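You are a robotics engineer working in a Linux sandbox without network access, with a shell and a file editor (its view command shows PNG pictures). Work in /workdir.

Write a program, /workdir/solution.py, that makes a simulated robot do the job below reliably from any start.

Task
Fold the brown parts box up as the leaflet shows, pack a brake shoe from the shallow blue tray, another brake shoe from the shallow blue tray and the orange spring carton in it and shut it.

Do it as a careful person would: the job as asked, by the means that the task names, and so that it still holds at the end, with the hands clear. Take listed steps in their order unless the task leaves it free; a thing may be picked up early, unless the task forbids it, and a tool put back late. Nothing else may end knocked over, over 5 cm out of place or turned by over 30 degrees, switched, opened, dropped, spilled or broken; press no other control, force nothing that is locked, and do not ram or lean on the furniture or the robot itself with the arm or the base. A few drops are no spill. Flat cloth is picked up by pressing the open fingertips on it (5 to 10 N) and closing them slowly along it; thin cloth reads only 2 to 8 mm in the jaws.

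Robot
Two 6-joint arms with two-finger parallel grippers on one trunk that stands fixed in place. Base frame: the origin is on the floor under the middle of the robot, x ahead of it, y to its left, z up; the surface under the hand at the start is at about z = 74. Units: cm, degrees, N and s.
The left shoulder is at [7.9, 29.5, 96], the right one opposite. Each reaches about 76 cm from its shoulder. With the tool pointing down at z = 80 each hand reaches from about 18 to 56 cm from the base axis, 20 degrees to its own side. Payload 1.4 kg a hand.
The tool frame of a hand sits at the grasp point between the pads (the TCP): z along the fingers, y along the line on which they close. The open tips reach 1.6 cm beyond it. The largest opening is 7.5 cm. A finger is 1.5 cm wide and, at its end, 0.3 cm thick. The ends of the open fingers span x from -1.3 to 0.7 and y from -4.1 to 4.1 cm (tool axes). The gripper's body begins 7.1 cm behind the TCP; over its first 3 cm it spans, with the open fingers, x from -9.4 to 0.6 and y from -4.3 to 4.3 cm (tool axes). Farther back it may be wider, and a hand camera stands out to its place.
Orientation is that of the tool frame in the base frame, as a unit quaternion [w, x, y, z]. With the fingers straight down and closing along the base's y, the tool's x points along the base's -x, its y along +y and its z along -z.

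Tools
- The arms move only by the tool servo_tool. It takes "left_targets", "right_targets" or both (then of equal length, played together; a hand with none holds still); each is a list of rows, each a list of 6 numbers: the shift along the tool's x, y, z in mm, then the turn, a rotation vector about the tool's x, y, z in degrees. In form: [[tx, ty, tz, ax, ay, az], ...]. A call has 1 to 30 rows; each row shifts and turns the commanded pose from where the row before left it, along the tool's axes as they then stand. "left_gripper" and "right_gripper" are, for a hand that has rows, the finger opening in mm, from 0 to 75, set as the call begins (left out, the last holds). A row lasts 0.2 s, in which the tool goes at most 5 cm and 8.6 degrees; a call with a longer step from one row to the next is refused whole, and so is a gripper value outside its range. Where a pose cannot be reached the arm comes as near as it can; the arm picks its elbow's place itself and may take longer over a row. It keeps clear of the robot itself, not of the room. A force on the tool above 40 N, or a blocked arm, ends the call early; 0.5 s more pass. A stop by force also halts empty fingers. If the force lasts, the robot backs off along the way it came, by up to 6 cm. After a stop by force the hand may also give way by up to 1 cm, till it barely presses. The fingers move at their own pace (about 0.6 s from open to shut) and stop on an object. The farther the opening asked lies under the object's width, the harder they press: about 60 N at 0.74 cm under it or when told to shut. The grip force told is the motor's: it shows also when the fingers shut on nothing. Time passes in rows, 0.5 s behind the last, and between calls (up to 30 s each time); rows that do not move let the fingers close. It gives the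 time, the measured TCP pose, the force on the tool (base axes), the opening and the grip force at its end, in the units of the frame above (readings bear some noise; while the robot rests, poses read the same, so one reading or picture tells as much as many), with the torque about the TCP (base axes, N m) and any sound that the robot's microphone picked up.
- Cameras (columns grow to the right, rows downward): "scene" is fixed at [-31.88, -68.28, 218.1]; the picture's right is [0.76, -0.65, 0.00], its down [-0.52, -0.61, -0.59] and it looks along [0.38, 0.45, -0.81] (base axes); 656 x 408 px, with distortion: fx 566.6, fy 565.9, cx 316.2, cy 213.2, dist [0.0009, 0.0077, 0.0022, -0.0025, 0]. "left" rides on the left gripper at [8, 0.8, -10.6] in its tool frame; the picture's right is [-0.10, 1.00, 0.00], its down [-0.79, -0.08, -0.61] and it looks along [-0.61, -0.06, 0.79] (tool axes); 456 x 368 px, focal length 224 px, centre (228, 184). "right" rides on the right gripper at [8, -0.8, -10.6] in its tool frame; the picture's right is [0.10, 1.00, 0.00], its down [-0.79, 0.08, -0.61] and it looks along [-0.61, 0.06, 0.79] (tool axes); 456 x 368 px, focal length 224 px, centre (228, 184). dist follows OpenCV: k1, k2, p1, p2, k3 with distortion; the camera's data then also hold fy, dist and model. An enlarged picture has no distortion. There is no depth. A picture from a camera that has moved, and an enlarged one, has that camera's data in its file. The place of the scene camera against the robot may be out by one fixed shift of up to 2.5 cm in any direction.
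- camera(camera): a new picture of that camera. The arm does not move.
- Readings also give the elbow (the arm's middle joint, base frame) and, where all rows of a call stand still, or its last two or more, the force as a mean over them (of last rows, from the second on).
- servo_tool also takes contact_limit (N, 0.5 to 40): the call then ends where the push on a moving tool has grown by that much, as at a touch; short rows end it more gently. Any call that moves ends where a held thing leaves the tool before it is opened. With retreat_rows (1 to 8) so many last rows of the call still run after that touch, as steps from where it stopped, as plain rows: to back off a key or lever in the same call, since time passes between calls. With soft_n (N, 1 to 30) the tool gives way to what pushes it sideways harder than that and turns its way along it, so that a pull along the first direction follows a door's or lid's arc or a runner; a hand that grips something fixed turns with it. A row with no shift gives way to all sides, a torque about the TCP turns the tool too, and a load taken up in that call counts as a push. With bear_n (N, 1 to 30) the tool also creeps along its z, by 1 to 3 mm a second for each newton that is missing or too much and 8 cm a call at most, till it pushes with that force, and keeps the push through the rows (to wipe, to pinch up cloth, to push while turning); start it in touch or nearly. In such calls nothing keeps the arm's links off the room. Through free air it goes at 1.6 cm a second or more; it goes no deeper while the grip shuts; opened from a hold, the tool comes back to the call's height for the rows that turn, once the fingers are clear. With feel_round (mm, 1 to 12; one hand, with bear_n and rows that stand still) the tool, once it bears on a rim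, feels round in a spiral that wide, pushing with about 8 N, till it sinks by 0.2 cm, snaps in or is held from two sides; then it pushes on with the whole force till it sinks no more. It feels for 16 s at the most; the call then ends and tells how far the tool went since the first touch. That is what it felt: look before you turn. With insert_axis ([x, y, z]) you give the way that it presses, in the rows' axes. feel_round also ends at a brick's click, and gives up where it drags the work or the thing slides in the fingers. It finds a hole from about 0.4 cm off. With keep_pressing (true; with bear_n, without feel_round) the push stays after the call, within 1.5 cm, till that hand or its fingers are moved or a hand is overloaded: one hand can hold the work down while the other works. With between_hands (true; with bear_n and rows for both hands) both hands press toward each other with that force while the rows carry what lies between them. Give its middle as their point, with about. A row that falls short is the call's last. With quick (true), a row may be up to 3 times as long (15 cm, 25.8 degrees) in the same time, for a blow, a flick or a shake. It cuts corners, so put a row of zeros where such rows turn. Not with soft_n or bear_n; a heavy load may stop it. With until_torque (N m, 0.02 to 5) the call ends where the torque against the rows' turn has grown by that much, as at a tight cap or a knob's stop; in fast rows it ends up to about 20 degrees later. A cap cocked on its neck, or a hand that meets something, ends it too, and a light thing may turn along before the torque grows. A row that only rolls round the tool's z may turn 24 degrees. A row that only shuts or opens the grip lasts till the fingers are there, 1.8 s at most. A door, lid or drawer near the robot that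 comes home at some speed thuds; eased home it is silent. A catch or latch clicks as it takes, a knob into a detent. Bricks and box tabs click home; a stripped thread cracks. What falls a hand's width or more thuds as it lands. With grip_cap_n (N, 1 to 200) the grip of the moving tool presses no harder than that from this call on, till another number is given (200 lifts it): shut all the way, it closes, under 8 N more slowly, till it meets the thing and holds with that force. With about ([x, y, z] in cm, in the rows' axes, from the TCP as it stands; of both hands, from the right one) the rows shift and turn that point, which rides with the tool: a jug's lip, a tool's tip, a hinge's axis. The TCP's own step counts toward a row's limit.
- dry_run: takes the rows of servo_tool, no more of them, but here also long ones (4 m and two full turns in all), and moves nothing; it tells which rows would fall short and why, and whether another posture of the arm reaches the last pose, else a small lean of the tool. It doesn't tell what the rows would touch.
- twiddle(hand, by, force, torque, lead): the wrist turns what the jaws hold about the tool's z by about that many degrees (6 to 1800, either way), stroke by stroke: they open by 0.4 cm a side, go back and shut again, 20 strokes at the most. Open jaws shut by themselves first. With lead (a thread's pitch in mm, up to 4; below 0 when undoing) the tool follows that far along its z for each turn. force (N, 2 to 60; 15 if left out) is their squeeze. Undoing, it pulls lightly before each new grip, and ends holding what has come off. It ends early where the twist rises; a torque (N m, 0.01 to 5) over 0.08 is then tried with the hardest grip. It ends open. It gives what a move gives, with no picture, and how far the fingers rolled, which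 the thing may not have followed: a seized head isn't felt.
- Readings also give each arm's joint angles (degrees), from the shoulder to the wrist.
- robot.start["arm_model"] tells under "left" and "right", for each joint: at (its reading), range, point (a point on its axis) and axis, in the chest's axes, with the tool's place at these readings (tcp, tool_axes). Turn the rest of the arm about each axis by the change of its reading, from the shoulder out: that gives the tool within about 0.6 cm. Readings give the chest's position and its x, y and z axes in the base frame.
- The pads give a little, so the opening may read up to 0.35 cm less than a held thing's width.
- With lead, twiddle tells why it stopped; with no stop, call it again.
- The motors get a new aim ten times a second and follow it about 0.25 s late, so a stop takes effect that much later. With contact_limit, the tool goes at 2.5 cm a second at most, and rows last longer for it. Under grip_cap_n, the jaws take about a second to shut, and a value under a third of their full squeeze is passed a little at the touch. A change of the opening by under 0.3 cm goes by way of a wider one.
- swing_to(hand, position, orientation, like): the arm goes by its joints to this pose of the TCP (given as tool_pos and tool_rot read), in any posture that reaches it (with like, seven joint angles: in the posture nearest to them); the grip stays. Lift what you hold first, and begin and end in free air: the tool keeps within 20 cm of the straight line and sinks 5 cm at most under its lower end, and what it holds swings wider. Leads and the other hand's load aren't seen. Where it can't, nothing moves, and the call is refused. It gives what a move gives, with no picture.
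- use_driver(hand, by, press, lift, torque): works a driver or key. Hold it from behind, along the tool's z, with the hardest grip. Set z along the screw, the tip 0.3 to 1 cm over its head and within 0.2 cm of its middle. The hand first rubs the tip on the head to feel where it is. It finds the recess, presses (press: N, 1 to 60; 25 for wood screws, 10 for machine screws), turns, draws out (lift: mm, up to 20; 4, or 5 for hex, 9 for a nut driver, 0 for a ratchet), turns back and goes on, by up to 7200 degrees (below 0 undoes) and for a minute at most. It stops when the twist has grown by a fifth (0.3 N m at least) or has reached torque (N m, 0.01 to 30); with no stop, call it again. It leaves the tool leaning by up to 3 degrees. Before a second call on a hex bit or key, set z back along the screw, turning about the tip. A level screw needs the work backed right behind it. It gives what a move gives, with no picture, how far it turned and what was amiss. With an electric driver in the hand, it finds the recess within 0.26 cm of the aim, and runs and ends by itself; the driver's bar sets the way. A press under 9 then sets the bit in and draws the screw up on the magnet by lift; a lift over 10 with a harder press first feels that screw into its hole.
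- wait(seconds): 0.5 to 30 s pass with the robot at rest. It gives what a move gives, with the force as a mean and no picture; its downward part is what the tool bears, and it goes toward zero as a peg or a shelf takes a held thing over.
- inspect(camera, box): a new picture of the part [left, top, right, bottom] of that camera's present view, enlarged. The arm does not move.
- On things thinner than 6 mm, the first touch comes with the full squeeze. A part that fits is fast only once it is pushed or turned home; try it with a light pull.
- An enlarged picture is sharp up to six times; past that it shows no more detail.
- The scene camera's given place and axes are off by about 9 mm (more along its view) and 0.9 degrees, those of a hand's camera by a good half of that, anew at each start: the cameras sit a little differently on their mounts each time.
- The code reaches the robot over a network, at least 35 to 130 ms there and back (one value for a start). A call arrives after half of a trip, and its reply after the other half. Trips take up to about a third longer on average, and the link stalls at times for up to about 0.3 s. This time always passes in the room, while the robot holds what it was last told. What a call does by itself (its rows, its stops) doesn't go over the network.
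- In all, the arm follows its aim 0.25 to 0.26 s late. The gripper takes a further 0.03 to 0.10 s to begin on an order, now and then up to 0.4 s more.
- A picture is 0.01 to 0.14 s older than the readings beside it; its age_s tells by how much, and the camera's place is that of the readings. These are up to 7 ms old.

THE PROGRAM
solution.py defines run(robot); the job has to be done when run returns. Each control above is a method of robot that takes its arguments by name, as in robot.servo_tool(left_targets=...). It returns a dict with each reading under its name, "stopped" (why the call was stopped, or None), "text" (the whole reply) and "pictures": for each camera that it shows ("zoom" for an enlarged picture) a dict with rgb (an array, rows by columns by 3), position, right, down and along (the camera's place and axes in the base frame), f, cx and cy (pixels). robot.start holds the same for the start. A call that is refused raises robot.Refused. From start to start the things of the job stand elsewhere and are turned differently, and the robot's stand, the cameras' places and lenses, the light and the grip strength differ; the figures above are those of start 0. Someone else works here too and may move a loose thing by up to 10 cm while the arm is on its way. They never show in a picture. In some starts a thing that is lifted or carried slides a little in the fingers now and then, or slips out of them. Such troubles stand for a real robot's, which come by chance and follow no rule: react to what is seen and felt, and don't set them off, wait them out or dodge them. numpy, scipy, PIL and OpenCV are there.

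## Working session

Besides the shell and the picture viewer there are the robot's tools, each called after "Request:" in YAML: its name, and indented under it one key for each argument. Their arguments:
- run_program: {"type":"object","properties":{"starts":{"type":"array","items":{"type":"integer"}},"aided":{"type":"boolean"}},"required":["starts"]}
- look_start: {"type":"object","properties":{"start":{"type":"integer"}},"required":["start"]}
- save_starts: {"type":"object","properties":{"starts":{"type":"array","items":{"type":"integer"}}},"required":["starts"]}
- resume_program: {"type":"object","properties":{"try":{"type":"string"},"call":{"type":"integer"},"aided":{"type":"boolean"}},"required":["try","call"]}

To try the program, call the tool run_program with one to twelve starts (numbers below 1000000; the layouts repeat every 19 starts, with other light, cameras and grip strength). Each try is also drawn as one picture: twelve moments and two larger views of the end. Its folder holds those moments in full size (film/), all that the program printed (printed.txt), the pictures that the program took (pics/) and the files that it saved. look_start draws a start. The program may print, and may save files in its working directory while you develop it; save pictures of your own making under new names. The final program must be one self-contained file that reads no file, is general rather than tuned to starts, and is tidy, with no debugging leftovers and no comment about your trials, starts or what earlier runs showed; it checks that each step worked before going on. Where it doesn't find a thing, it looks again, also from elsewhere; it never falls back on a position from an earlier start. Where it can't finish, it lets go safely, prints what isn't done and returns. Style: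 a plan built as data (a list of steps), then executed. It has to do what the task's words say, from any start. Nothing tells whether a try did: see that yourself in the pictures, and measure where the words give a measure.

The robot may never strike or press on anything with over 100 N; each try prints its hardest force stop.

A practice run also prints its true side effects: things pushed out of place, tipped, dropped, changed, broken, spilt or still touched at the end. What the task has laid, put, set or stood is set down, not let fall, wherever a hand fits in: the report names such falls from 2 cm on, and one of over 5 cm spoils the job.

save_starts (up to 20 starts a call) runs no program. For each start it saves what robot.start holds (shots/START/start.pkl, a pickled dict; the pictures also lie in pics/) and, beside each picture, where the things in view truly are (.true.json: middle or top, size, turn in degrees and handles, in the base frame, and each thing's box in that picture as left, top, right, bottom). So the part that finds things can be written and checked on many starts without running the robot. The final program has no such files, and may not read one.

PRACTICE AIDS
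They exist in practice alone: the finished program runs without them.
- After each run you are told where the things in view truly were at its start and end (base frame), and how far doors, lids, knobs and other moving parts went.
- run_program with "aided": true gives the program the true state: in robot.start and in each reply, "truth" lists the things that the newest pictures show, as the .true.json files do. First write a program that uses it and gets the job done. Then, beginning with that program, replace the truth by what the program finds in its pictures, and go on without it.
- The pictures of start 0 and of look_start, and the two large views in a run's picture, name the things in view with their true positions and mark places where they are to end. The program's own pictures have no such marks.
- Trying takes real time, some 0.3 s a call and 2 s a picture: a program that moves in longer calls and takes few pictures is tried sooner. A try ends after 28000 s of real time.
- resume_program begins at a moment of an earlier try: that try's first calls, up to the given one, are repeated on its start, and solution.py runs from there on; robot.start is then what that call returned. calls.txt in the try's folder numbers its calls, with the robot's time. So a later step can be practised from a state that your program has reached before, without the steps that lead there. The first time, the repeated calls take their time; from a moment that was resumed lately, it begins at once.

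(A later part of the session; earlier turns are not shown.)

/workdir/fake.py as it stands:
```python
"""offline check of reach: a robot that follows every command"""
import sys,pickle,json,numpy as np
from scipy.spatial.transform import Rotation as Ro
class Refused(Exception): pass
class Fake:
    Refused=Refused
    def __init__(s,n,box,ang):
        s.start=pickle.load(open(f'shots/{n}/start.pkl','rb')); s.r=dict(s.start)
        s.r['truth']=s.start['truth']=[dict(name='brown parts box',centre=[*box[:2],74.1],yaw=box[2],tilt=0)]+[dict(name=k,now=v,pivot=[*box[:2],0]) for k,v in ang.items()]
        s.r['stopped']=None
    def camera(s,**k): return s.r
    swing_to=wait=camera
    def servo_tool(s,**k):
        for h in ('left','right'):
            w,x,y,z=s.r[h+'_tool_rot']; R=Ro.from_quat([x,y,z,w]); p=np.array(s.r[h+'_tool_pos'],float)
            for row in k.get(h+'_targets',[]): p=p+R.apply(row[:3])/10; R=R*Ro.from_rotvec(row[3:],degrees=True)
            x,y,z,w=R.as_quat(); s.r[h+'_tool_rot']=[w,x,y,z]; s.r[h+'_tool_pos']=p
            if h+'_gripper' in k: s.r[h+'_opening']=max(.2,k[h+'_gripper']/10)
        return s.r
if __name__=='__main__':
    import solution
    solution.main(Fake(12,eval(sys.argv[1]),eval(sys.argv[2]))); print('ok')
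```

```bash
cd /workdir && ls && ls s exp && cat s/a_geom.py s/b_arm.py
```

```text
__pycache__
exp
fake.py
go.sh
last.sh
lg.sh
log.txt
mk.sh
mont.py
mx.sh
pics
runs
s
shots
solution.py
src
start0
v
exp:
dead.py
e1.py
e10.py
e11.py
e12.py
e13.py
e14.py
e15.py
e16.py
e17.py
e2.py
e3.py
e4.py
e5.py
e6.py
e7.py
e8.py
e9.py
f1.py
f2.py
f3.py
f4.py
f5.py
f6.py
fitm.py
fitm2.py
g0.py
g0_ctx6.py
g1.py
g2.py
g3.py
g4.py
g5.py
g6.py
g7.py
g8.py
geo.py
h1.py
h2.py
h3.py
h4.py
h5.py
h6.py
h7.py
h8.py
h9.py
handgrid.py
lay.py
lay2.py
mv.py
p8.py
pnp.py
probe.py
r1.py
r2.py
r3.py
r4.py
rect.py
stiff.py
t_ik.py
tips.py

s:
a_geom.py
b_arm.py
c_box.py
z_dev.py
import math
import re
from typing import NamedTuple

import cv2
import numpy as np
from scipy import ndimage, optimize
from scipy.spatial.transform import Rotation

X, Y, UP = np.eye(3)
ZERO = np.zeros(3)
TABLE = 74.0


class Trouble(Exception):
    """A move or a step did not go as planned."""


# ---------------------------------------------------------------- geometry

def sin(degrees):
    return math.sin(math.radians(degrees))


def cos(degrees):
    return math.cos(math.radians(degrees))


def unit(v):
    v = np.asarray(v, float)
    return v / np.linalg.norm(v)


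def from_rotvec(degrees):
    return cv2.Rodrigues(np.radians(np.asarray(degrees, float)))[0]


def rotvec(matrix):
    return np.degrees(Rotation.from_matrix(matrix).as_rotvec())


def rot(axis, degrees):
    return from_rotvec(unit(axis) * degrees)


def axes_from(z, x):
    """Tool axes with the fingers along z and the camera's side as near to x as can be."""
    z = unit(z)
    x = unit(np.asarray(x, float) - z * np.dot(x, z))
    return np.column_stack([x, np.cross(z, x), z])


def wrapped(degrees, period=360):
    return (degrees + period / 2) % period - period / 2


# ---------------------------------------------------------------- kinematics

JOINT_RANGE = np.array([[-148, 173], [-88, 118], [2, 175], [-88, 88], [2, 178], [-118, 118]], float)
STIFFNESS = np.array([1.4, 1.4, 1.4, 0.175, 0.175, 0.175])    # N m a degree
FRICTION_LAG = np.array([0.12, 0.28, 0.28, 0.25, 0.25, 0.12])  # degrees
FLEX = np.array([0, 0.05, 0.01, 0.32, 0.59, 0])                # unread degrees a N m
PLAY = np.array([0, 0.05, 0.28, 0.14, 0.05, 0.31])             # unread degrees
TRUNK_LEAN = from_rotvec([-0.03, -1.07, -0.2])
TRUNK_SHIFT = np.array([-0.07, 0, -0.17])
UPPER_ARM, FOREARM, ELBOW_BEND = 26.4, 25.224, math.atan2(6, 24.5)
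TIP = np.array([-0.15, 0, 1.6])


def arm_base(side):
    return np.array([6.0, 30.0 * side, 96.0])


def joints_for(side, position, axes):
    """The joint angles of a tool pose, and how far (degrees) they stay from the arm's limits."""
    wrist = position - 4.40 * axes[:, 0] - 16.62 * axes[:, 2] - arm_base(side)
    yaw = math.atan2(wrist[1], wrist[0])
    out, across = np.array([math.cos(yaw), math.sin(yaw), 0]), np.array([-math.sin(yaw), math.cos(yaw), 0])
    z = axes[:, 2]
    pitch = math.atan2(z @ out, z[2]) % (2 * math.pi)
    link = out * math.sin(pitch) + UP * math.cos(pitch)
    normal = out * math.cos(pitch) - UP * math.sin(pitch)
    sway = math.asin(np.clip(z @ across, -1, 1))
    roll = math.atan2(axes[:, 0] @ np.cross(z, normal), axes[:, 0] @ normal)
    end = wrist - 7.41 * link
    ahead, above = end @ out - 2.0, end[2]
    span = math.hypot(ahead, above)
    bend = math.acos(np.clip((span ** 2 - UPPER_ARM ** 2 - FOREARM ** 2) / (2 * UPPER_ARM * FOREARM), -1, 1))
    shoulder = math.atan2(ahead, above) - math.atan2(FOREARM * math.sin(bend), UPPER_ARM + FOREARM * math.cos(bend))
    elbow = bend + ELBOW_BEND
    q = np.degrees([-side * yaw, shoulder, elbow, pitch - shoulder - elbow, math.pi / 2 + side * sway, -side * roll])
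    return q, min((q - JOINT_RANGE[:, 0]).min(), (JOINT_RANGE[:, 1] - q).min(), (UPPER_ARM + FOREARM - span) * 5)


class Chain:
    """An arm at given joint angles."""

    def __init__(self, side, q):
        yaw, shoulder, elbow, nod, sway, roll = np.radians(
            [-side * q[0], q[1], q[2], q[3], side * (q[4] - 90), -side * q[5]])
        out, across = np.array([math.cos(yaw), math.sin(yaw), 0]), np.array([-math.sin(yaw), math.cos(yaw), 0])

        def lean(angle):
            return out * math.sin(angle) + UP * math.cos(angle)

        link, normal = lean(shoulder + elbow + nod), lean(shoulder + elbow + nod + math.pi / 2)
        z = link * math.cos(sway) + across * math.sin(sway)
        x = normal * math.cos(roll) + np.cross(z, normal) * math.sin(roll)
        p = np.cumsum([arm_base(side), 2.0 * out, UPPER_ARM * lean(shoulder),
                       FOREARM * lean(shoulder + elbow - ELBOW_BEND), 7.41 * link, ZERO], axis=0)
        self.points = p
        self.hinges = np.array([-side * UP, across, across, across, -side * normal, -side * z])
        self.position = p[5] + 4.40 * x + 16.62 * z
        self.axes = np.column_stack([x, np.cross(z, x), z])
        self.masses = [(1.15, (p[1] + p[2]) / 2), (0.69, p[2] + 0.73 * (p[3] - p[2])),
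                       (0.46, p[3] + 6 * link - 4 * normal), (0.37, p[5]), (0.95, p[5] + 7 * z + 0.5 * x)]

    def torques(self, aim):
        """The joint torques (N m) that make the tool push and twist as `aim` asks."""
        levers = self.position + self.axes @ aim.at - self.points
        return np.cross(self.hinges, levers) @ aim.force / 100 + self.hinges @ aim.twist

    def weight(self):
        torque = np.zeros(6)
        for count, (mass, centre) in enumerate(self.masses, 2):
            lever, hinge = centre - self.points[:count], self.hinges[:count]
            torque[:count] += 0.0981 * mass * (lever[:, 0] * hinge[:, 1] - lever[:, 1] * hinge[:, 0])
        return torque


# ---------------------------------------------------------------- arms

class Aim(NamedTuple):
    """The tool's point `at` is to be at `point`, turned as `axes`, and to bear on the work with `force` and `twist`."""
    point: np.ndarray
    axes: np.ndarray
    at: np.ndarray = TIP
    force: np.ndarray = ZERO
    twist: np.ndarray = ZERO

    def about(self, at):
        return self.point + self.axes @ (at - self.at)

    def shifted(self, by):
        return Aim(self.point + by, self.axes, self.at)

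    def pushing(self, force):
        return self._replace(force=np.asarray(force, float))


FREE = Aim(ZERO, np.eye(3))


class Arm:
    """One arm: its errors against the readings, and moves that allow for them and for its soft joints."""

    def __init__(self, robot, name):
        self.robot, self.name = robot, name
        self.side = 1 if name == 'left' else -1
        self.errors = np.zeros(15)  # joint zeros, base shift, camera shift, camera turn
        self.lag = np.zeros(6)
        self.laden = False
        self.in_step = True
        self.sounds = []
        self.take(robot.start)
        self.command = self.read
        self.aim = self.present()

    def take(self, reply):
        w, x, y, z = reply[self.name + '_tool_rot']
        self.read = np.array(reply[self.name + '_tool_pos'], float), Rotation.from_quat([x, y, z, w]).as_matrix()
        self.opening = reply[self.name + '_opening']
        self.reply = reply

    def unread(self, q, aim=FREE):
        """How far the joints bend under their load without it showing in the readings."""
        chain = Chain(self.side, q)
        load = chain.weight() - chain.torques(aim)
        return load * FLEX + np.tanh(load / 0.1) * PLAY

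    def pose_at(self, q, errors):
        chain, base = Chain(self.side, q + errors[:6]), arm_base(self.side)
        return base + TRUNK_LEAN @ (chain.position - base) + TRUNK_SHIFT + errors[6:9], TRUNK_LEAN @ chain.axes

    def joints(self, aim=FREE):
        q = joints_for(self.side, *self.read)[0]
        return q + self.unread(q, aim)

    def present(self, aim=FREE):
        """Where the point of `aim` truly is, under its load."""
        position, axes = self.pose_at(self.joints(aim), self.errors)
        return Aim(position + axes @ aim.at, axes, aim.at)

    def solve(self, aim):
        """The joint readings at which the tool truly is at `aim`, and their room to the limits."""
        base = arm_base(self.side)
        position = base + TRUNK_LEAN.T @ (aim.about(ZERO) - base - TRUNK_SHIFT - self.errors[6:9])
        q, room = joints_for(self.side, position, TRUNK_LEAN.T @ aim.axes)
        return q - self.errors[:6] - self.unread(q, aim), room

    def path(self, aims, pace):
        """Aims for single rows, easing into the last."""
        last, rows = self.aim, []
        for aim in aims:
            start, turn = last.about(aim.at), rotvec(last.axes.T @ aim.axes)
            count = max(np.linalg.norm(aim.point - start) / pace, np.linalg.norm(turn) / min(7.5, 5 * pace),
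                        np.linalg.norm(aim.force - last.force) / 4, 1)
            shares = list(np.arange(1, math.ceil(count) + 1) / math.ceil(count))
            if aim is aims[-1] and pace > 1:
                shares[-1:] = [1 - part * shares[0] for part in (0.4, 0.1, 0)]
            rows += [Aim(start + (aim.point - start) * s, last.axes @ from_rotvec(turn * s), aim.at,
                         last.force + (aim.force - last.force) * s, last.twist + (aim.twist - last.twist) * s)
                     for s in shares]
            last = aim
        return rows

    def move(self, *aims, pace=3.0, grip=None, cap=200, rest=0):
        """Goes through the aims at `pace` cm a row; `grip` is the opening (cm) and `cap` its force limit."""
        aims = aims or (self.aim,)
        before, poses = self.solve(self.aim)[0], []
        for aim in self.path(aims, pace) + [aims[-1]] * rest:
            q, room = self.solve(aim)
            if room < 0:
                raise Trouble(f'the {self.name} hand cannot reach its place')
            self.lag = np.clip(self.lag + q - before, -FRICTION_LAG, FRICTION_LAG)
            chain = Chain(self.side, q + self.lag + Chain(self.side, q).torques(aim) / STIFFNESS)
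            poses.append((chain.position, chain.axes))
            before = q
        self.aim = aims[-1]
        halt = self.play(poses, grip, cap)
        if halt:
            self.recover()
            raise Trouble(f'the {self.name} arm was halted: {halt}')

    def travel(self, goal, *then, height=9.0, grip=None):
        """Rises till the tips are `height` over the table, crosses over by the joints and comes down at `goal`."""
        ends = [Aim(aim.about(TIP), aim.axes) for aim in (self.aim, goal)]
        ends = [aim.shifted(UP * max(0.0, TABLE + height - aim.point[2])) for aim in ends]
        if not self.in_step:
            self.move(ends[0])
            self.resync()
        first, last = (self.solve(aim)[0] for aim in ends)
        count, between = math.ceil(np.abs(last - first).max() / 15), []
        for share in np.arange(1, count) / max(count, 1):
            q = first + (last - first) * share
            position, axes = self.pose_at(q + self.unread(q), self.errors)
            tip = position + axes @ TIP
            tip[2] = ends[0].point[2] + (ends[1].point[2] - ends[0].point[2]) * share
            between.append(Aim(tip, axes))
        self.move(ends[0], *between, ends[1], goal, *then, grip=grip)

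    def play(self, poses, grip=None, cap=200):
        """Sends commanded poses as rows; gives the reason if the robot did not play them all."""
        rows, goals = [], []
        for goal, (position, axes) in enumerate(poses):
            start, turned = self.command
            turn = rotvec(turned.T @ axes)
            count = math.ceil(max(np.linalg.norm(position - start) / 4.8, np.linalg.norm(turn) / 8.4, 1))
            for index in range(count):
                shift = (turned @ from_rotvec(turn * index / count)).T @ (position - start) * 10
                rows.append([float(value) / count for value in (*shift, *turn)])
                goals.append(goal)
            self.command = position, axes
        options = {} if grip is None else {self.name + '_gripper': float(np.clip(grip * 10, 0, 75)), 'grip_cap_n': cap}
        for first in range(0, len(rows), 30):
            reply = self.robot.servo_tool(**{self.name + '_targets': rows[first:first + 30]}, **options)
            self.take(reply)
            halt = reply['stopped'] or next((reply[key] for key in reply if 'out of reach' in key), None)
            if reply['stopped']:
                for arm in (self, self.other):
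                    arm.take(reply)
                    arm.command, arm.in_step = arm.read, False
            if halt and 'left the tool' in halt and not self.laden:
                row = re.search(r'row (\d+)', halt)
                if self.other.aim.force.any():
                    self.other.move()
                return self.play(poses[goals[min(first + int(row.group(1)) - 1 if row else first, len(goals) - 1)]:],
                                 grip if options else None, cap)
            if halt:
                return halt
            options = {}
        return None

    def resync(self):
        """Makes the commanded pose known again."""
        x, y, z, w = Rotation.from_matrix(self.read[1]).as_quat()
        try:
            reply = self.robot.swing_to(hand=self.name, position=self.read[0].tolist(), orientation=[w, x, y, z])
        except self.robot.Refused:
            return
        self.command, self.in_step = self.read, True
        self.take(reply)

    def recover(self):
        """After a halt the commanded pose is unknown: lifts the hand free and sets it anew."""
        self.command = self.read
        if not self.laden:
            self.play([self.command] * 2, grip=max(3.0, self.opening + 1))
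        goal = self.read[0][2] + 2
        for _ in range(4):
            position, axes = self.command
            if self.play([(position + UP * rise, axes) for rise in (1, 2, 3)]) or self.read[0][2] > goal:
                break
        self.command, self.in_step = self.read, False
        self.resync()
        self.aim = self.present()
```

```bash
cd /workdir && cat s/c_box.py s/z_dev.py && cat go.sh mx.sh lg.sh
```

```text
# ---------------------------------------------------------------- the box

def mirrored(points):
    return [(-u, v) for u, v in points[::-1]]


def symmetric(points):
    return points + mirrored(points)


# The blank's frame: u toward the right side, v toward the lid, w up from the table.
CARD = 0.3
SIDE = [(9.65, -8.83), (14.75, -8.83), (14.75, 8.83), (9.65, 8.83)]
FRONT_EAR = [(9.97, -8.83), (9.97, -14.74), (13.55, -14.74), (14.55, -12.78), (14.55, -8.83)]
BACK_EAR = [(14.55, 8.83), (14.55, 12.63), (13.55, 14.6), (9.97, 14.6), (9.97, 8.83)]
WING = [(9.25, 14.88), (10.08, 15.05), (10.93, 15.63), (11.78, 16.56), (12.63, 17.88),
        (13.48, 19.58), (13.48, 29.2), (9.25, 30.85)]
SLOT = [(3.48, -8.72), (7.13, -8.72), (7.13, -8.25), (3.48, -8.25)]


class Panel(NamedTuple):
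    parent: str
    crease: tuple  # the middle of its crease
    out: tuple     # the way from the crease to its free edge
    outline: list


PANELS = {
    'base': Panel('', (0, 0), (0, 0), symmetric([(9.65, -9.15), (9.65, 9.15)])),
    'right side': Panel('base', (9.65, 0), (1, 0), SIDE),
    'left side': Panel('base', (-9.65, 0), (-1, 0), mirrored(SIDE)),
    'right front ear': Panel('right side', (12.26, -8.83), (0, -1), FRONT_EAR),
    'left front ear': Panel('left side', (-12.26, -8.83), (0, -1), mirrored(FRONT_EAR)),
    'right back ear': Panel('right side', (12.26, 8.83), (0, 1), BACK_EAR),
    'left back ear': Panel('left side', (-12.26, 8.83), (0, 1), mirrored(BACK_EAR)),
    'front wall': Panel('base', (0, -9.15), (0, -1), symmetric([(9.8, -14.26), (9.8, -9.65), (9.65, -9.15)])),
    'wall top': Panel('front wall', (0, -14.26), (0, -1), symmetric([(9.35, -14.93), (9.35, -14.26)])),
    'inner wall': Panel('wall top', (0, -14.93), (0, -1), symmetric(
        [(3.55, -19.77), (3.75, -20.07), (6.85, -20.07), (7.05, -19.77), (9.05, -19.77), (9.35, -14.93)])),
    'back wall': Panel('base', (0, 9.15), (0, 1), symmetric([(9.65, 9.15), (9.65, 14.26)])),
    'lid': Panel('back wall', (0, 14.26), (0, 1), symmetric([(9.25, 14.26), (9.25, 31.58)])),
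    'right lid wing': Panel('lid', (9.25, 22.9), (1, 0), WING),
    'left lid wing': Panel('lid', (-9.25, 22.9), (-1, 0), mirrored(WING)),
    'lid flap': Panel('lid', (0, 31.58), (0, 1), symmetric([(8.7, 31.58), (7.55, 35.8)])),
}


def depth_of(name):
    panel = PANELS[name]
    return float(np.max((np.array(panel.outline) - panel.crease) @ panel.out))


def rest_after(peak):
    """The angle that a crease springs back to."""
    return max(0.0, 0.65 * (peak - 15.5))


def peak_for(rest):
    return rest / 0.65 + 15.5


class Box:
    """Where the box is believed to lie and how far each crease is folded."""

    def __init__(self, x, y, yaw):
        self.state = dict.fromkeys(list(PANELS)[1:], 0.0)
        self.state.update(x=x, y=y, yaw=yaw)

    def __getitem__(self, key):
        return self.state[key]

    def __setitem__(self, key, value):
        self.state[key] = value

    def way(self, uvw):
        return rot(UP, self['yaw']) @ np.asarray(uvw, float)

    def place(self, uvw):
        return np.array([self['x'], self['y'], TABLE]) + self.way(uvw)

    def local(self, point):
        return rot(UP, -self['yaw']) @ (point - self.place(ZERO))

    def aim(self, uvw, z, x, at=TIP, force=ZERO):
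        return Aim(self.place(uvw), axes_from(self.way(z), self.way(x)), np.asarray(at, float), self.way(force))


import pickle
np.set_printoptions(suppress=True,precision=2,linewidth=200)
CAL={7:[[-0.06,0.39,-0.3,-1.37,0.91,0.25,-0.39,-0.21,0.15,-0.03,0.1],[0.61,-0.12,-0.07,0.44,1.94,-1.21,0.26,0.48,-0.28,-0.03,-0.1]],
8:[[0.5,0.08,0.15,-0.27,2.23,0.83,0.29,-0.19,0.02,0,0],[-0.86,0.11,-0.03,2.62,-2.36,-0.44,0.96,0.02,-0.26,-0.04,0.06]],
12:[[-0.5,-0.13,0.65,-2.25,-1.17,1.52,-0.43,0.32,0.22,0,-0.16],[0.19,0.09,-0.21,0,-0.19,0.19,0.07,-0.05,0.1,0.1,0.03]],
1:[[0.23,-0.32,0.44,-2.53,2.14,1.33,-0.64,-0.2,0.08,0,-0.05],[0.02,-0.06,-0.36,-0.47,-0.49,1.23,-0.2,-0.18,-0.2,0,0.14]]}
SHORT={'right side':'RS','left side':'LS','right front ear':'rfe','left front ear':'lfe','right back ear':'rbe','left back ear':'lbe','front wall':'FW','wall top':'WT','inner wall':'IW','back wall':'BW','lid':'LID','right lid wing':'rw','left lid wing':'lw','lid flap':'flap'}
class Spy:
    """wraps the robot: keeps the newest truth, counts calls"""
    def __init__(self,robot):
        self.r=robot; self.start=robot.start; self.Refused=robot.Refused; self.T={}; self.n=0; self.loud=self.fine=False; self.log=open('log.txt','w'); self.note(robot.start)
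    def note(self,r):
        self.now={t['name'].replace('brown parts box ',''):t for t in r.get('truth') or []}; self.T.update(self.now); self.all=r.get('truth')
        for k,v in r.items():
            if 'sound' in k or 'hear' in k: self.say('   SOUND',k,v)
    def say(self,*a):
        print('[%d]'%self.n,*[round(x,2) if isinstance(x,float) else x for x in a],file=self.log,flush=True)
    def __getattr__(self,k):
        f=getattr(self.r,k)
        def g(**kw):
            r=f(**kw); self.n+=k!='dry_run'; self.note(r)
            if r.get('stopped') or (self.loud and k=='servo_tool'): self.say('   call',k,(r.get('stopped') or '')[:130],*[r[h+'_'+q] for h in ('left','right') if h+'_targets' in kw for q in ('tool_pos','wrist_force','opening')],self.st())
            return r
        return g
    def ang(self,n): return self.T.get(n,{}).get('now',0.0)
    def st(self):
        b=self.T.get('brown parts box')
        if not b: return ''
        return '%s %s t%s '%(b['centre'],b['yaw'],b['tilt'])+' '.join('%s%s=%.0f'%(SHORT[k],'' if k in self.now else '?',t['now']) for k,t in self.T.items() if k in SHORT and abs(t['now'])>1.5)
    def sync(self,box):
        T=self.now
        if 'brown parts box' not in T: return
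        b=T['brown parts box']; box['x'],box['y']=b['centre'][:2]; box['yaw']=b['yaw']
        piv={'back wall':(0,9.15),'front wall':(0,-9.15),'left side':(-9.65,0),'right side':(9.65,0)}
        r=sum((complex(*T[k]['pivot'][:2])-complex(*b['centre'][:2]))*complex(*piv[k]).conjugate() for k in piv if k in T)
        if r: box['yaw']=float(np.clip(np.degrees(np.angle(r)),b['yaw']-.5,b['yaw']+.5))
        for k in SHORT:
            if k in T: box[k]=T[k]['now']
def dev(robot,n,lift=True):
    spy=Spy(robot); L,R=Arm(spy,'left'),Arm(spy,'right')
    L.other,R.other=R,L
    for a,c in zip((L,R),CAL[n]): a.errors[:9]=c[:9]; a.aim=a.present()
    if robot.start['time']>1:
        for a in (L,R): a.recover() if lift else a.resync(); a.aim=a.present()
    box=Box(0,0,0); spy.camera(camera="scene"); spy.sync(box); return spy,L,R,box
def run(robot):
    try: main(robot)
    except Trouble as e:
        import traceback; open('log.txt','a').write('TROUBLE %s %s\n'%(e,[(f.name,f.lineno) for f in traceback.extract_tb(e.__traceback__)])); robot.camera(camera='scene')
    print(' '*3000)
#!/bin/bash
# go.sh exp "(x,y,yaw)" "{angles}"
./mx.sh exp/g0.py $1; python3 fake.py "$2" "$3" 2>&1 | grep -E "^ok|Trouble|Error|, in [a-z]" | cut -c1-200 > /tmp/fk; cat /tmp/fk; grep -q -E "^ok|not over" /tmp/fk || echo 'syntax error here' > solution.py
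#!/bin/bash
cat s/a_geom.py s/b_arm.py s/c_box.py s/z_dev.py "$@" > solution.py; python3 -m py_compile solution.py
#!/bin/bash
R=$(ls -dt runs/* | head -1); echo $R; cut -c1-${1:-260} $R/log.txt; grep -v '^ *$' $R/printed.txt | tail -5 | cut -c1-300
```

```bash
cd /workdir && cat exp/g0.py
```

```text
def look(spy,box,cams=('scene','left')):
    for c in cams: spy.camera(camera=c); spy.sync(box)
class Crease:
    lean=ZERO
    def __init__(s,spy,arm,box,name,along,x,xe,tilt):
        s.spy,s.arm,s.box,s.name,s.x,s.xe,s.tilt=spy,arm,box,name,x,xe,tilt
        p=PANELS[name]; s.out=np.array([*p.out,0.]); s.L=depth_of(name) if name!='wall top' else 5.51; s.h=np.array([*p.crease,0.])+along
        s.sy=np.sign(axes_from(-UP,x)[:,1]@s.out)
    def A(s,r,w,t,y,down=0,inward=0,x=None,box=None):
        return (box or s.box).aim(s.h+s.out*r+UP*w,s.out*sin(t)-UP*cos(t)+s.lean,s.x if x is None else x,(-0.15,s.sy*y,1.6),-down*UP-inward*s.out)
    def where(s):
        a=s.arm; p=s.box.local(a.present(a.aim).point)-s.h; return p@s.out,p[2]
    def S(s,tag):
        a=s.arm; p=s.where(); q=s.box.local(a.aim.point)-s.h
        return '%s:%.0f(o%.2f,g%.0f,F%.0f,e%.1f,%.1f)'%(tag,s.spy.ang(s.name),a.opening,a.reply[a.name+'_grip_force'],np.linalg.norm(a.reply[a.name+'_wrist_force']),p[0]-q@s.out,p[1]-q[2])
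    def stroke(s,tmax=50):
        arm,L=s.arm,s.L; a0=s.box[s.name]; ins=.6*(s.name=='wall top'); A=lambda r,*a:s.A(r-ins,*a); e=L*cos(a0)+ins; t0=-2.3; up=1.2+L*sin(a0)
        cap,P,F=(14,16,2.5) if a0<10 else (11,13,0)
        while arm.solve(A(.1,.25,tmax,-e/2,10))[1]<1.5: tmax-=1
        arm.move(A(e/2,up,t0,0),grip=e+1.6)
        arm.move(A(e/2,.7,t0,0),pace=1); arm.move(A(e/2,.12,t0,0,3),pace=.12,rest=1)
        arm.move(grip=e-.1); y=-arm.opening/2; log=[s.S('touch')]
        arm.move(A(.1,.25,t0,y,P,F),pace=1)
        arm.move(grip=e-2,cap=cap,rest=1); y=-arm.opening/2; log.append(s.S('sq'))
        arm.move(*[A(.1,.25,t,y,min(P+2,7.5/sin(t)),F*max(0,1-t/30)) for t in np.linspace(2,tmax,5)],pace=0.9); log+=[s.S(tmax),s.spy.ang('inner wall')]
        tb=tmax-24
        arm.move(A(.1,.25,tb,y,13),pace=1.4)
        arm.move(A(.1,.25,tb,y,2),A(e/2-1.5,L+1,tb-10,0),grip=e+1)
        look(s.spy,s.box); s.spy.say(s.name,*log,'->',s.box[s.name],s.box['inner wall'])
    def gather(s,D=4):
        arm,A,L=s.arm,s.A,s.L; a0=s.box[s.name]; e=L*cos(a0)
        arm.move(A(e/2,L*sin(a0)+1.2,-2,0),grip=e+1.4)
        arm.move(A(e/2,.2,-2,0,2),pace=1.2); log=[]
        arm.move(grip=0,cap=30,rest=1); log.append(s.S('shut'))
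        for k in range(5):
            if arm.opening<0.6: break
            r,w=s.where(); arm.move(A(r/2,w+.5,0,0,D),pace=1); log.append(s.S(k))
        arm.move(grip=0)
        r,w=s.where(); arm.move(A(0,w-.3,0,0,D),pace=1); log.append(s.S('seat')); s.r=s.where()[1]-.15
        s.spy.say('gather',s.r,*log)
    def take(s):
        arm,A,L=s.arm,s.A,s.L; a0=s.box[s.name]; r=np.interp(a0,(48,62),(1.1,1.7)); e=L*cos(a0); i=r*cos(a0)
        arm.move(A((e+i)/2,L+1.2,0,0),grip=abs(e-i)+2.4); arm.move(A((e+i)/2,r*sin(a0)+.2,0,0),pace=1.5)
        arm.move(grip=0,rest=1); s.r=s.where()[1]-.15; s.spy.say('take',s.r,s.S('shut'))
    def carry(s,x,y,yaw):
        s.box.state.update(x=x,y=y,yaw=yaw); s.arm.move(s.A(0,s.r+.25,0,0),pace=1.5)
    def tiltnow(s):
        z=s.arm.present(s.arm.aim).axes[:,2]; return math.degrees(math.atan2(z@s.box.way(s.out),-z[2]))
    def roll(s,peak,M=.85,wait=0):
        arm,A,r=s.arm,s.A,s.r; top=peak-90; ax=s.box.way(np.cross(s.out,UP))
        P=lambda t,D,M,d: A(d-r*sin(t),.15+r*cos(t),t,0,D)._replace(twist=ax*M)
        d=0
        while arm.solve(P(top+6,5,M,d))[1]<1 and d<14: d+=.5
        log=['slide',d]
        arm.move(*[P(top*f,2+(9*M-2)*f*f,M*(.25+.75*f),d*min(1,f*1.8)) for f in np.linspace(0,1,10)[1:]],pace=1.4,rest=1); log+=[s.S('t%.1f'%s.tiltnow())]
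        if wait: s.spy.wait(seconds=wait)
        s.spy.say('roll',*log,wait,s.spy.ang(s.name))
        arm.move(*[P(top*f,2+2*f,.4*f,d*min(1,f*1.8)) for f in np.linspace(1,0,9)[1:]],pace=1.5)
    def release(s):
        s.arm.move(s.A(0,s.r+.5,0,0),s.A(0,8,0,0),grip=3,pace=1.5); look(s.spy,s.box); s.spy.say('  ->',s.spy.st())
    def fold(s,peak,M=.85,to=None,wait=8):
        s.arm.travel(s.A(1,9,0,0)); look(s.spy,s.box)
        for k in range(9):
            a=s.box[s.name]
            if a<28: s.stroke(); continue
            s.gather() if a<45 else s.take()
            if to: s.carry(*to)
            good=1.2<s.r<2.3 or peak<=120
            if peak>90: s.roll(peak if good else 118,M if good else min(M,.4),wait*good)
            s.release()
            if good: break

def hold(arm,box,uv,z,P,x=None,o=7.5):
    A=lambda up,P=0: box.aim((*uv,.3+up),z,-UP+0*X if x is None else x,TIP,-P*UP)
    arm.travel(A(.6),grip=o); arm.move(A(0,3),A(0,P),pace=.12)
def unhold(arm,up=9):
    arm.move(arm.aim.pushing(ZERO),arm.aim.shifted(UP*up))
def ear(spy,arm,box,name,peak,wait=8):
    p=PANELS[name]; su,sv=np.sign(p.crease); far=su>0; rho=4.6 if far else 3.2 if arm.side>0 else 3.8; tl=0 if arm.side>0 else 15
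    def A(a,w,D=0,side=86):
        T=rot(Y,su*(90-side)); d=T@np.array([-su*sin(a),sv*cos(a),0]); up=T@UP
        return box.aim(np.array([su*9.65,sv*8.83,.15])+up*w+d*rho,d*sin(tl)-up*cos(tl),d if far else -d,TIP,-D*UP)
    for k in range(3):
        a0=a1=box[name]
        while arm.solve(A(a0,2.5))[1]<7: a0+=2
        arm.travel(A(a0,2.5).shifted(A(a1,2.5,0,box[p.parent]).point-A(a0,2.5).point),grip=3.5+(a0-a1)/20,height=7.5); arm.move(grip=0,rest=1)
        last=a0-a1<15; top=peak if last else 2*a0+22; g=spy.st()[:30]
        arm.move(*[A(a,2.5,2) for a in np.linspace(a0,top,12)],rest=1)
        if last: spy.wait(seconds=wait)
        pk=spy.ang(name); end=top*.58 if last else max(a0,top*.5)
        arm.move(*[A(a,2.5) for a in np.linspace(top,end,6)[1:]]); arm.move(A(end,2.8),A(end,7.5),grip=2,pace=1.5)
        look(spy,box); spy.say(name,g,a0,pk,'->',spy.st())
        if last: break

def on_wall(f,b,s,beta=12):
    d=lambda a: np.array([0,-cos(a),sin(a)])
    n=np.array([0,sin(f+b),cos(f+b)])
    return np.array([0,-9.15,.15])+5.11*d(f)+.67*d(f+min(beta,b/2))+s*d(f+b)-.15*n, n
class Front:
    def __init__(s,spy,L,R,box,u=0): s.spy,s.L,s.R,s.box,s.u=spy,L,R,box,u
    def W(s,f,b,r,t,N,y=0,down=0,beta=12):
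        p,n=on_wall(f,b,r,beta); return s.box.aim(p+X*s.u*(y>0),(.42*(y>0),sin(t),-cos(t)),-X,(.4 if y else -.15,y,1.6),n*N-UP*down)
    def S(s,tag):
        R,box=s.R,s.box; s.spy.say(tag,box.local(R.present(R.aim).point),box.local(R.present(R.aim).point)-box.local(R.aim.point),R.opening,s.spy.st())
    def lift(s):
        R,box,W=s.R,s.box,s.W
        T=lambda v,w,P=0: box.aim((0,v,w),(0,sin(48),-cos(48)),-X,TIP,-P*UP)
        R.travel(T(-22,1.5),grip=0); R.move(T(-21,.55),T(-18.5,.55),pace=.8)
        b0=box['inner wall']+box['wall top']
        R.move(*[W(f,b0+5+f/5,3.6,50,3) for f in (5,15,30)],*[W(f,b0+5+f/5,3.6,50,4) for f in (45,60,75,90)],pace=1.1); s.S(90)
        R.move(W(70,b0+12,3.6,50,2),W(45,b0,3.6,50,0),W(25,b0,3.6,50,0),pace=1.5); look(s.spy,box); s.S('free')
    def over(s,r=3.6):
        R,box,W=s.R,s.box,s.W
        f0=box['front wall']; b0=box['inner wall']+box['wall top']; y=2.35
        R.move(W(f0-14,b0,r,40,0,y)); R.move(grip=4.5)
        R.move(W(f0,b0,r,40,0,y),W((f0+92)/2,b0+10,r,35,2.5,y),W(92,b0+20,r,30,4,y),W(92,65,r,25,7,y),pace=1); s.S('up')
        R.move(W(92,90,r,20,9,y),pace=1); s.S(90)
        R.move(W(92,120,r,12,0,y,10),pace=1); s.S(120)
    def pinch(s):
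        R,box=s.R,s.box; R.move(grip=0,rest=2); s.S('pinch')
        G=lambda w,D=0,x=.3: box.aim((s.u,-9.15+x,w),(.65,0,-1),-X,(.4,0,1.6),-D*UP)
        w=box.local(R.present().point)[2]; R.move(G(w),pace=1); s.S('upright')
        R.move(grip=2.6); s.S('eased'); R.move(G(1.3,6,1.1),pace=1); s.S('deeper'); R.move(G(1.3),pace=1)
        R.move(grip=0,rest=2); s.S('pinch'); s.spy.wait(seconds=5); s.S('held')

    def seat(s,u=6):
        L,R,box=s.L,s.R,s.box
        A=lambda w,P=0: box.aim((u,-8.55,w),(0,-.25,-1),Y-X,TIP,-P*UP)
        L.move(L.aim.shifted(box.way((2,0,2))),A(8).shifted(box.way((-3,12,0))),A(7));
        L.move(A(6.2),pace=.5); L.move(A(5.7,3),pace=.12)
        for P in (18,26):
            L.move(A(5.5,P),pace=.5,rest=2); s.S(P); s.spy.say('  L',box.local(L.present(L.aim).point),L.reply['left_wrist_force'])
            R.move(grip=2.0); s.S('open'); R.move(grip=0,cap=20,rest=2); s.S('shut'); s.spy.say(R.reply['text'][-300:])
        R.move(grip=3.6); s.S('open'); unhold(L,3); s.S('off')
        R.move(R.aim.shifted(UP*7)); look(s.spy,box,('scene','right','left')); s.S('free')

def on_lid(B,Ld,s,phi=None,r=0):
    d=lambda a: np.array([0,cos(a),sin(a)])
    a=B+Ld+(phi or 0); n=np.array([0,-sin(a),cos(a)])
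    return np.array([0,9.15,.15])+5.11*d(B)+s*d(B+Ld)+r*d(a)-.15*n, n
class Lid:
    def __init__(s,spy,L,R,box): s.spy,s.L,s.R,s.box=spy,L,R,box
    def S(s,tag):
        box=s.box; o=[]
        for a in (s.L,s.R):
            p=box.local(a.present(a.aim).point); o+=[p[1:],p-box.local(a.aim.point),np.round(np.linalg.norm(a.reply[a.name+'_wrist_force']))]
        s.spy.say(tag,*o,re.sub(r' (lbe|rbe|lfe|rfe|LS|RS|FW|WT|IW)\??=[0-9-]+','',s.spy.st()))
    def P(s,B,Ld,d,t,N=0):
        p,n=on_lid(B,Ld,d); return s.box.aim(p+X,(1.3*sin(t)**2,-sin(t)*.9,-cos(t)),(-1,0,-.4),(.55,0,1.6),n*N)
    def lift(s,r):
        L,box=s.L,s.box
        def A(B,N):
            t=max(0,B-38); p,n=on_lid(B,0,17.32,90+t-B,r); return box.aim(p+.15*n,(.35,sin(t),-cos(t)),-X,TIP,N*on_lid(B,0,0)[1])
        L.move(A(10,1.5),A(20,1.5),pace=1.2); s.S(20)
        L.move(*[A(B,1.2) for B in range(30,91,10)],pace=2); s.S(90); s.spy.wait(seconds=4)
        L.move(*[A(B,0) for B in range(80,49,-10)],pace=2); s.S(50)
        L.move(grip=3); L.move(L.aim.shifted(UP*5)); look(s.spy,box); s.S('free')
    def behind(s,d,t):
        L,box=s.L,s.box; B,Ld=box['back wall'],box['lid']
        top=on_lid(B,Ld,24)[0]; a=s.P(B,Ld-8,d,t); p=box.local(a.point)
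        L.move(box.aim(top+5*Y,(.5,-.3,-1),-X),a.shifted(box.way((0,top[1]+2-p[1],2))),a)
    def crack(s):
        L,box,P=s.L,s.box,s.P; B=box['back wall']
        s.behind(15,64); s.S('behind')
        L.move(P(B,0,15,64),P(70,0,15,64,1),P(90,0,15,64,1.5),pace=1.5); s.S(0)
        for a in (14,): L.move(P(90,a,15,64-a/2,2.5),pace=1.2); s.S(a)
        L.move(P(90,3,15,60),P(70,3,15,64),P(42,3,15,66),pace=2); look(s.spy,box); s.S('free')
    def F(s,B,Ld,phi,r,f=ZERO,t=45):
        p,n=on_lid(B,Ld,17.32,phi,r); return s.box.aim(p,(.3,sin(t),-cos(t)),-X,(.5,-1.7,1.6),f)
    def lower(s):
        L,R,box,P=s.L,s.R,s.box,s.P; B,Ld=box['back wall'],box['lid']
        R.travel(box.aim((0,-11,3.5),(.3,sin(55),-cos(55)),-X),box.aim((0,-9.5,3.5),(.3,sin(55),-cos(55)),-X),grip=0)
        L.move(P(B,Ld,14,62),P(90,Ld,10,56,1.5),pace=1.5); s.S(0)
        for a in (30,46,58,66): L.move(P(90,a,9+a/20,64-a/2,2.5),pace=1); s.S(a)
    def tuck(s):
        L,R,box,P,F=s.L,s.R,s.box,s.P,s.F; a=box['lid flap']
        R.move(R.aim.shifted(box.way((0,-4,1))),R.aim.shifted(box.way((0,-4,11)))); R.move(F(90,67,a-30,3.2),F(90,67,a,2.2),pace=1.5,grip=3.4); R.move(F(90,68,a+4,2.2,(0,.6,-1))); s.S('touch')
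        b=lambda v,w,f=0: box.aim((0,v,w),(0,-sin(35),-cos(35)),Y,TIP,-f*Y)
        L.move(L.aim.shifted(3*UP),b(11.5,10),b(11.5,3),grip=7); L.move(b(9.9,3),pace=1); s.S('backed')
        off=lambda a: box.local(a.present(a.aim).point)-box.local(a.aim.point)
        L.move(b(9.85,3,1.5)); R.move(F(90,69,78,2.2,(0,1.5,-.7)),pace=.6); s.S(78)
        for f in np.arange(2.5,8,.6):
            L.move(b(9.85,3,f-.7)); R.move(F(90,70,102,2.2,(0,f,-.3-.22*f)),pace=.6); s.S(f)
            if off(R)[1]-off(L)[1]>-.2: break
        R.move(F(90,76,102,2.6,(0,f,-2)),F(90,81,100,2.7,(0,f,-3)),pace=.5); s.S('down')
        L.move(b(9.85,3,f/2)); R.move(R.aim.pushing(-3*UP),pace=1); L.move(b(10.2,3)); s.S('eased')
        T=lambda Ld,y,f,t=24: box.aim(on_lid(90,Ld,14.9)[0],(.3,sin(t),-cos(t)),-X,(.5,y,1.6),-f*UP)
        R.move(T(81,1.7,3),pace=1); s.S('turned'); R.move(T(81,2.7,3),grip=5.4); s.S('open')
        R.move(T(90,2.7,4),pace=.4); s.S(4); R.move(T(90,2.7,10)); s.S(10)
        R.move(T(90,2.7,0),T(60,2.7,0)); s.S('off'); L.move(b(12,3),b(12,10)); s.spy.wait(seconds=20); look(s.spy,box,('scene','right')); s.S('end')
```

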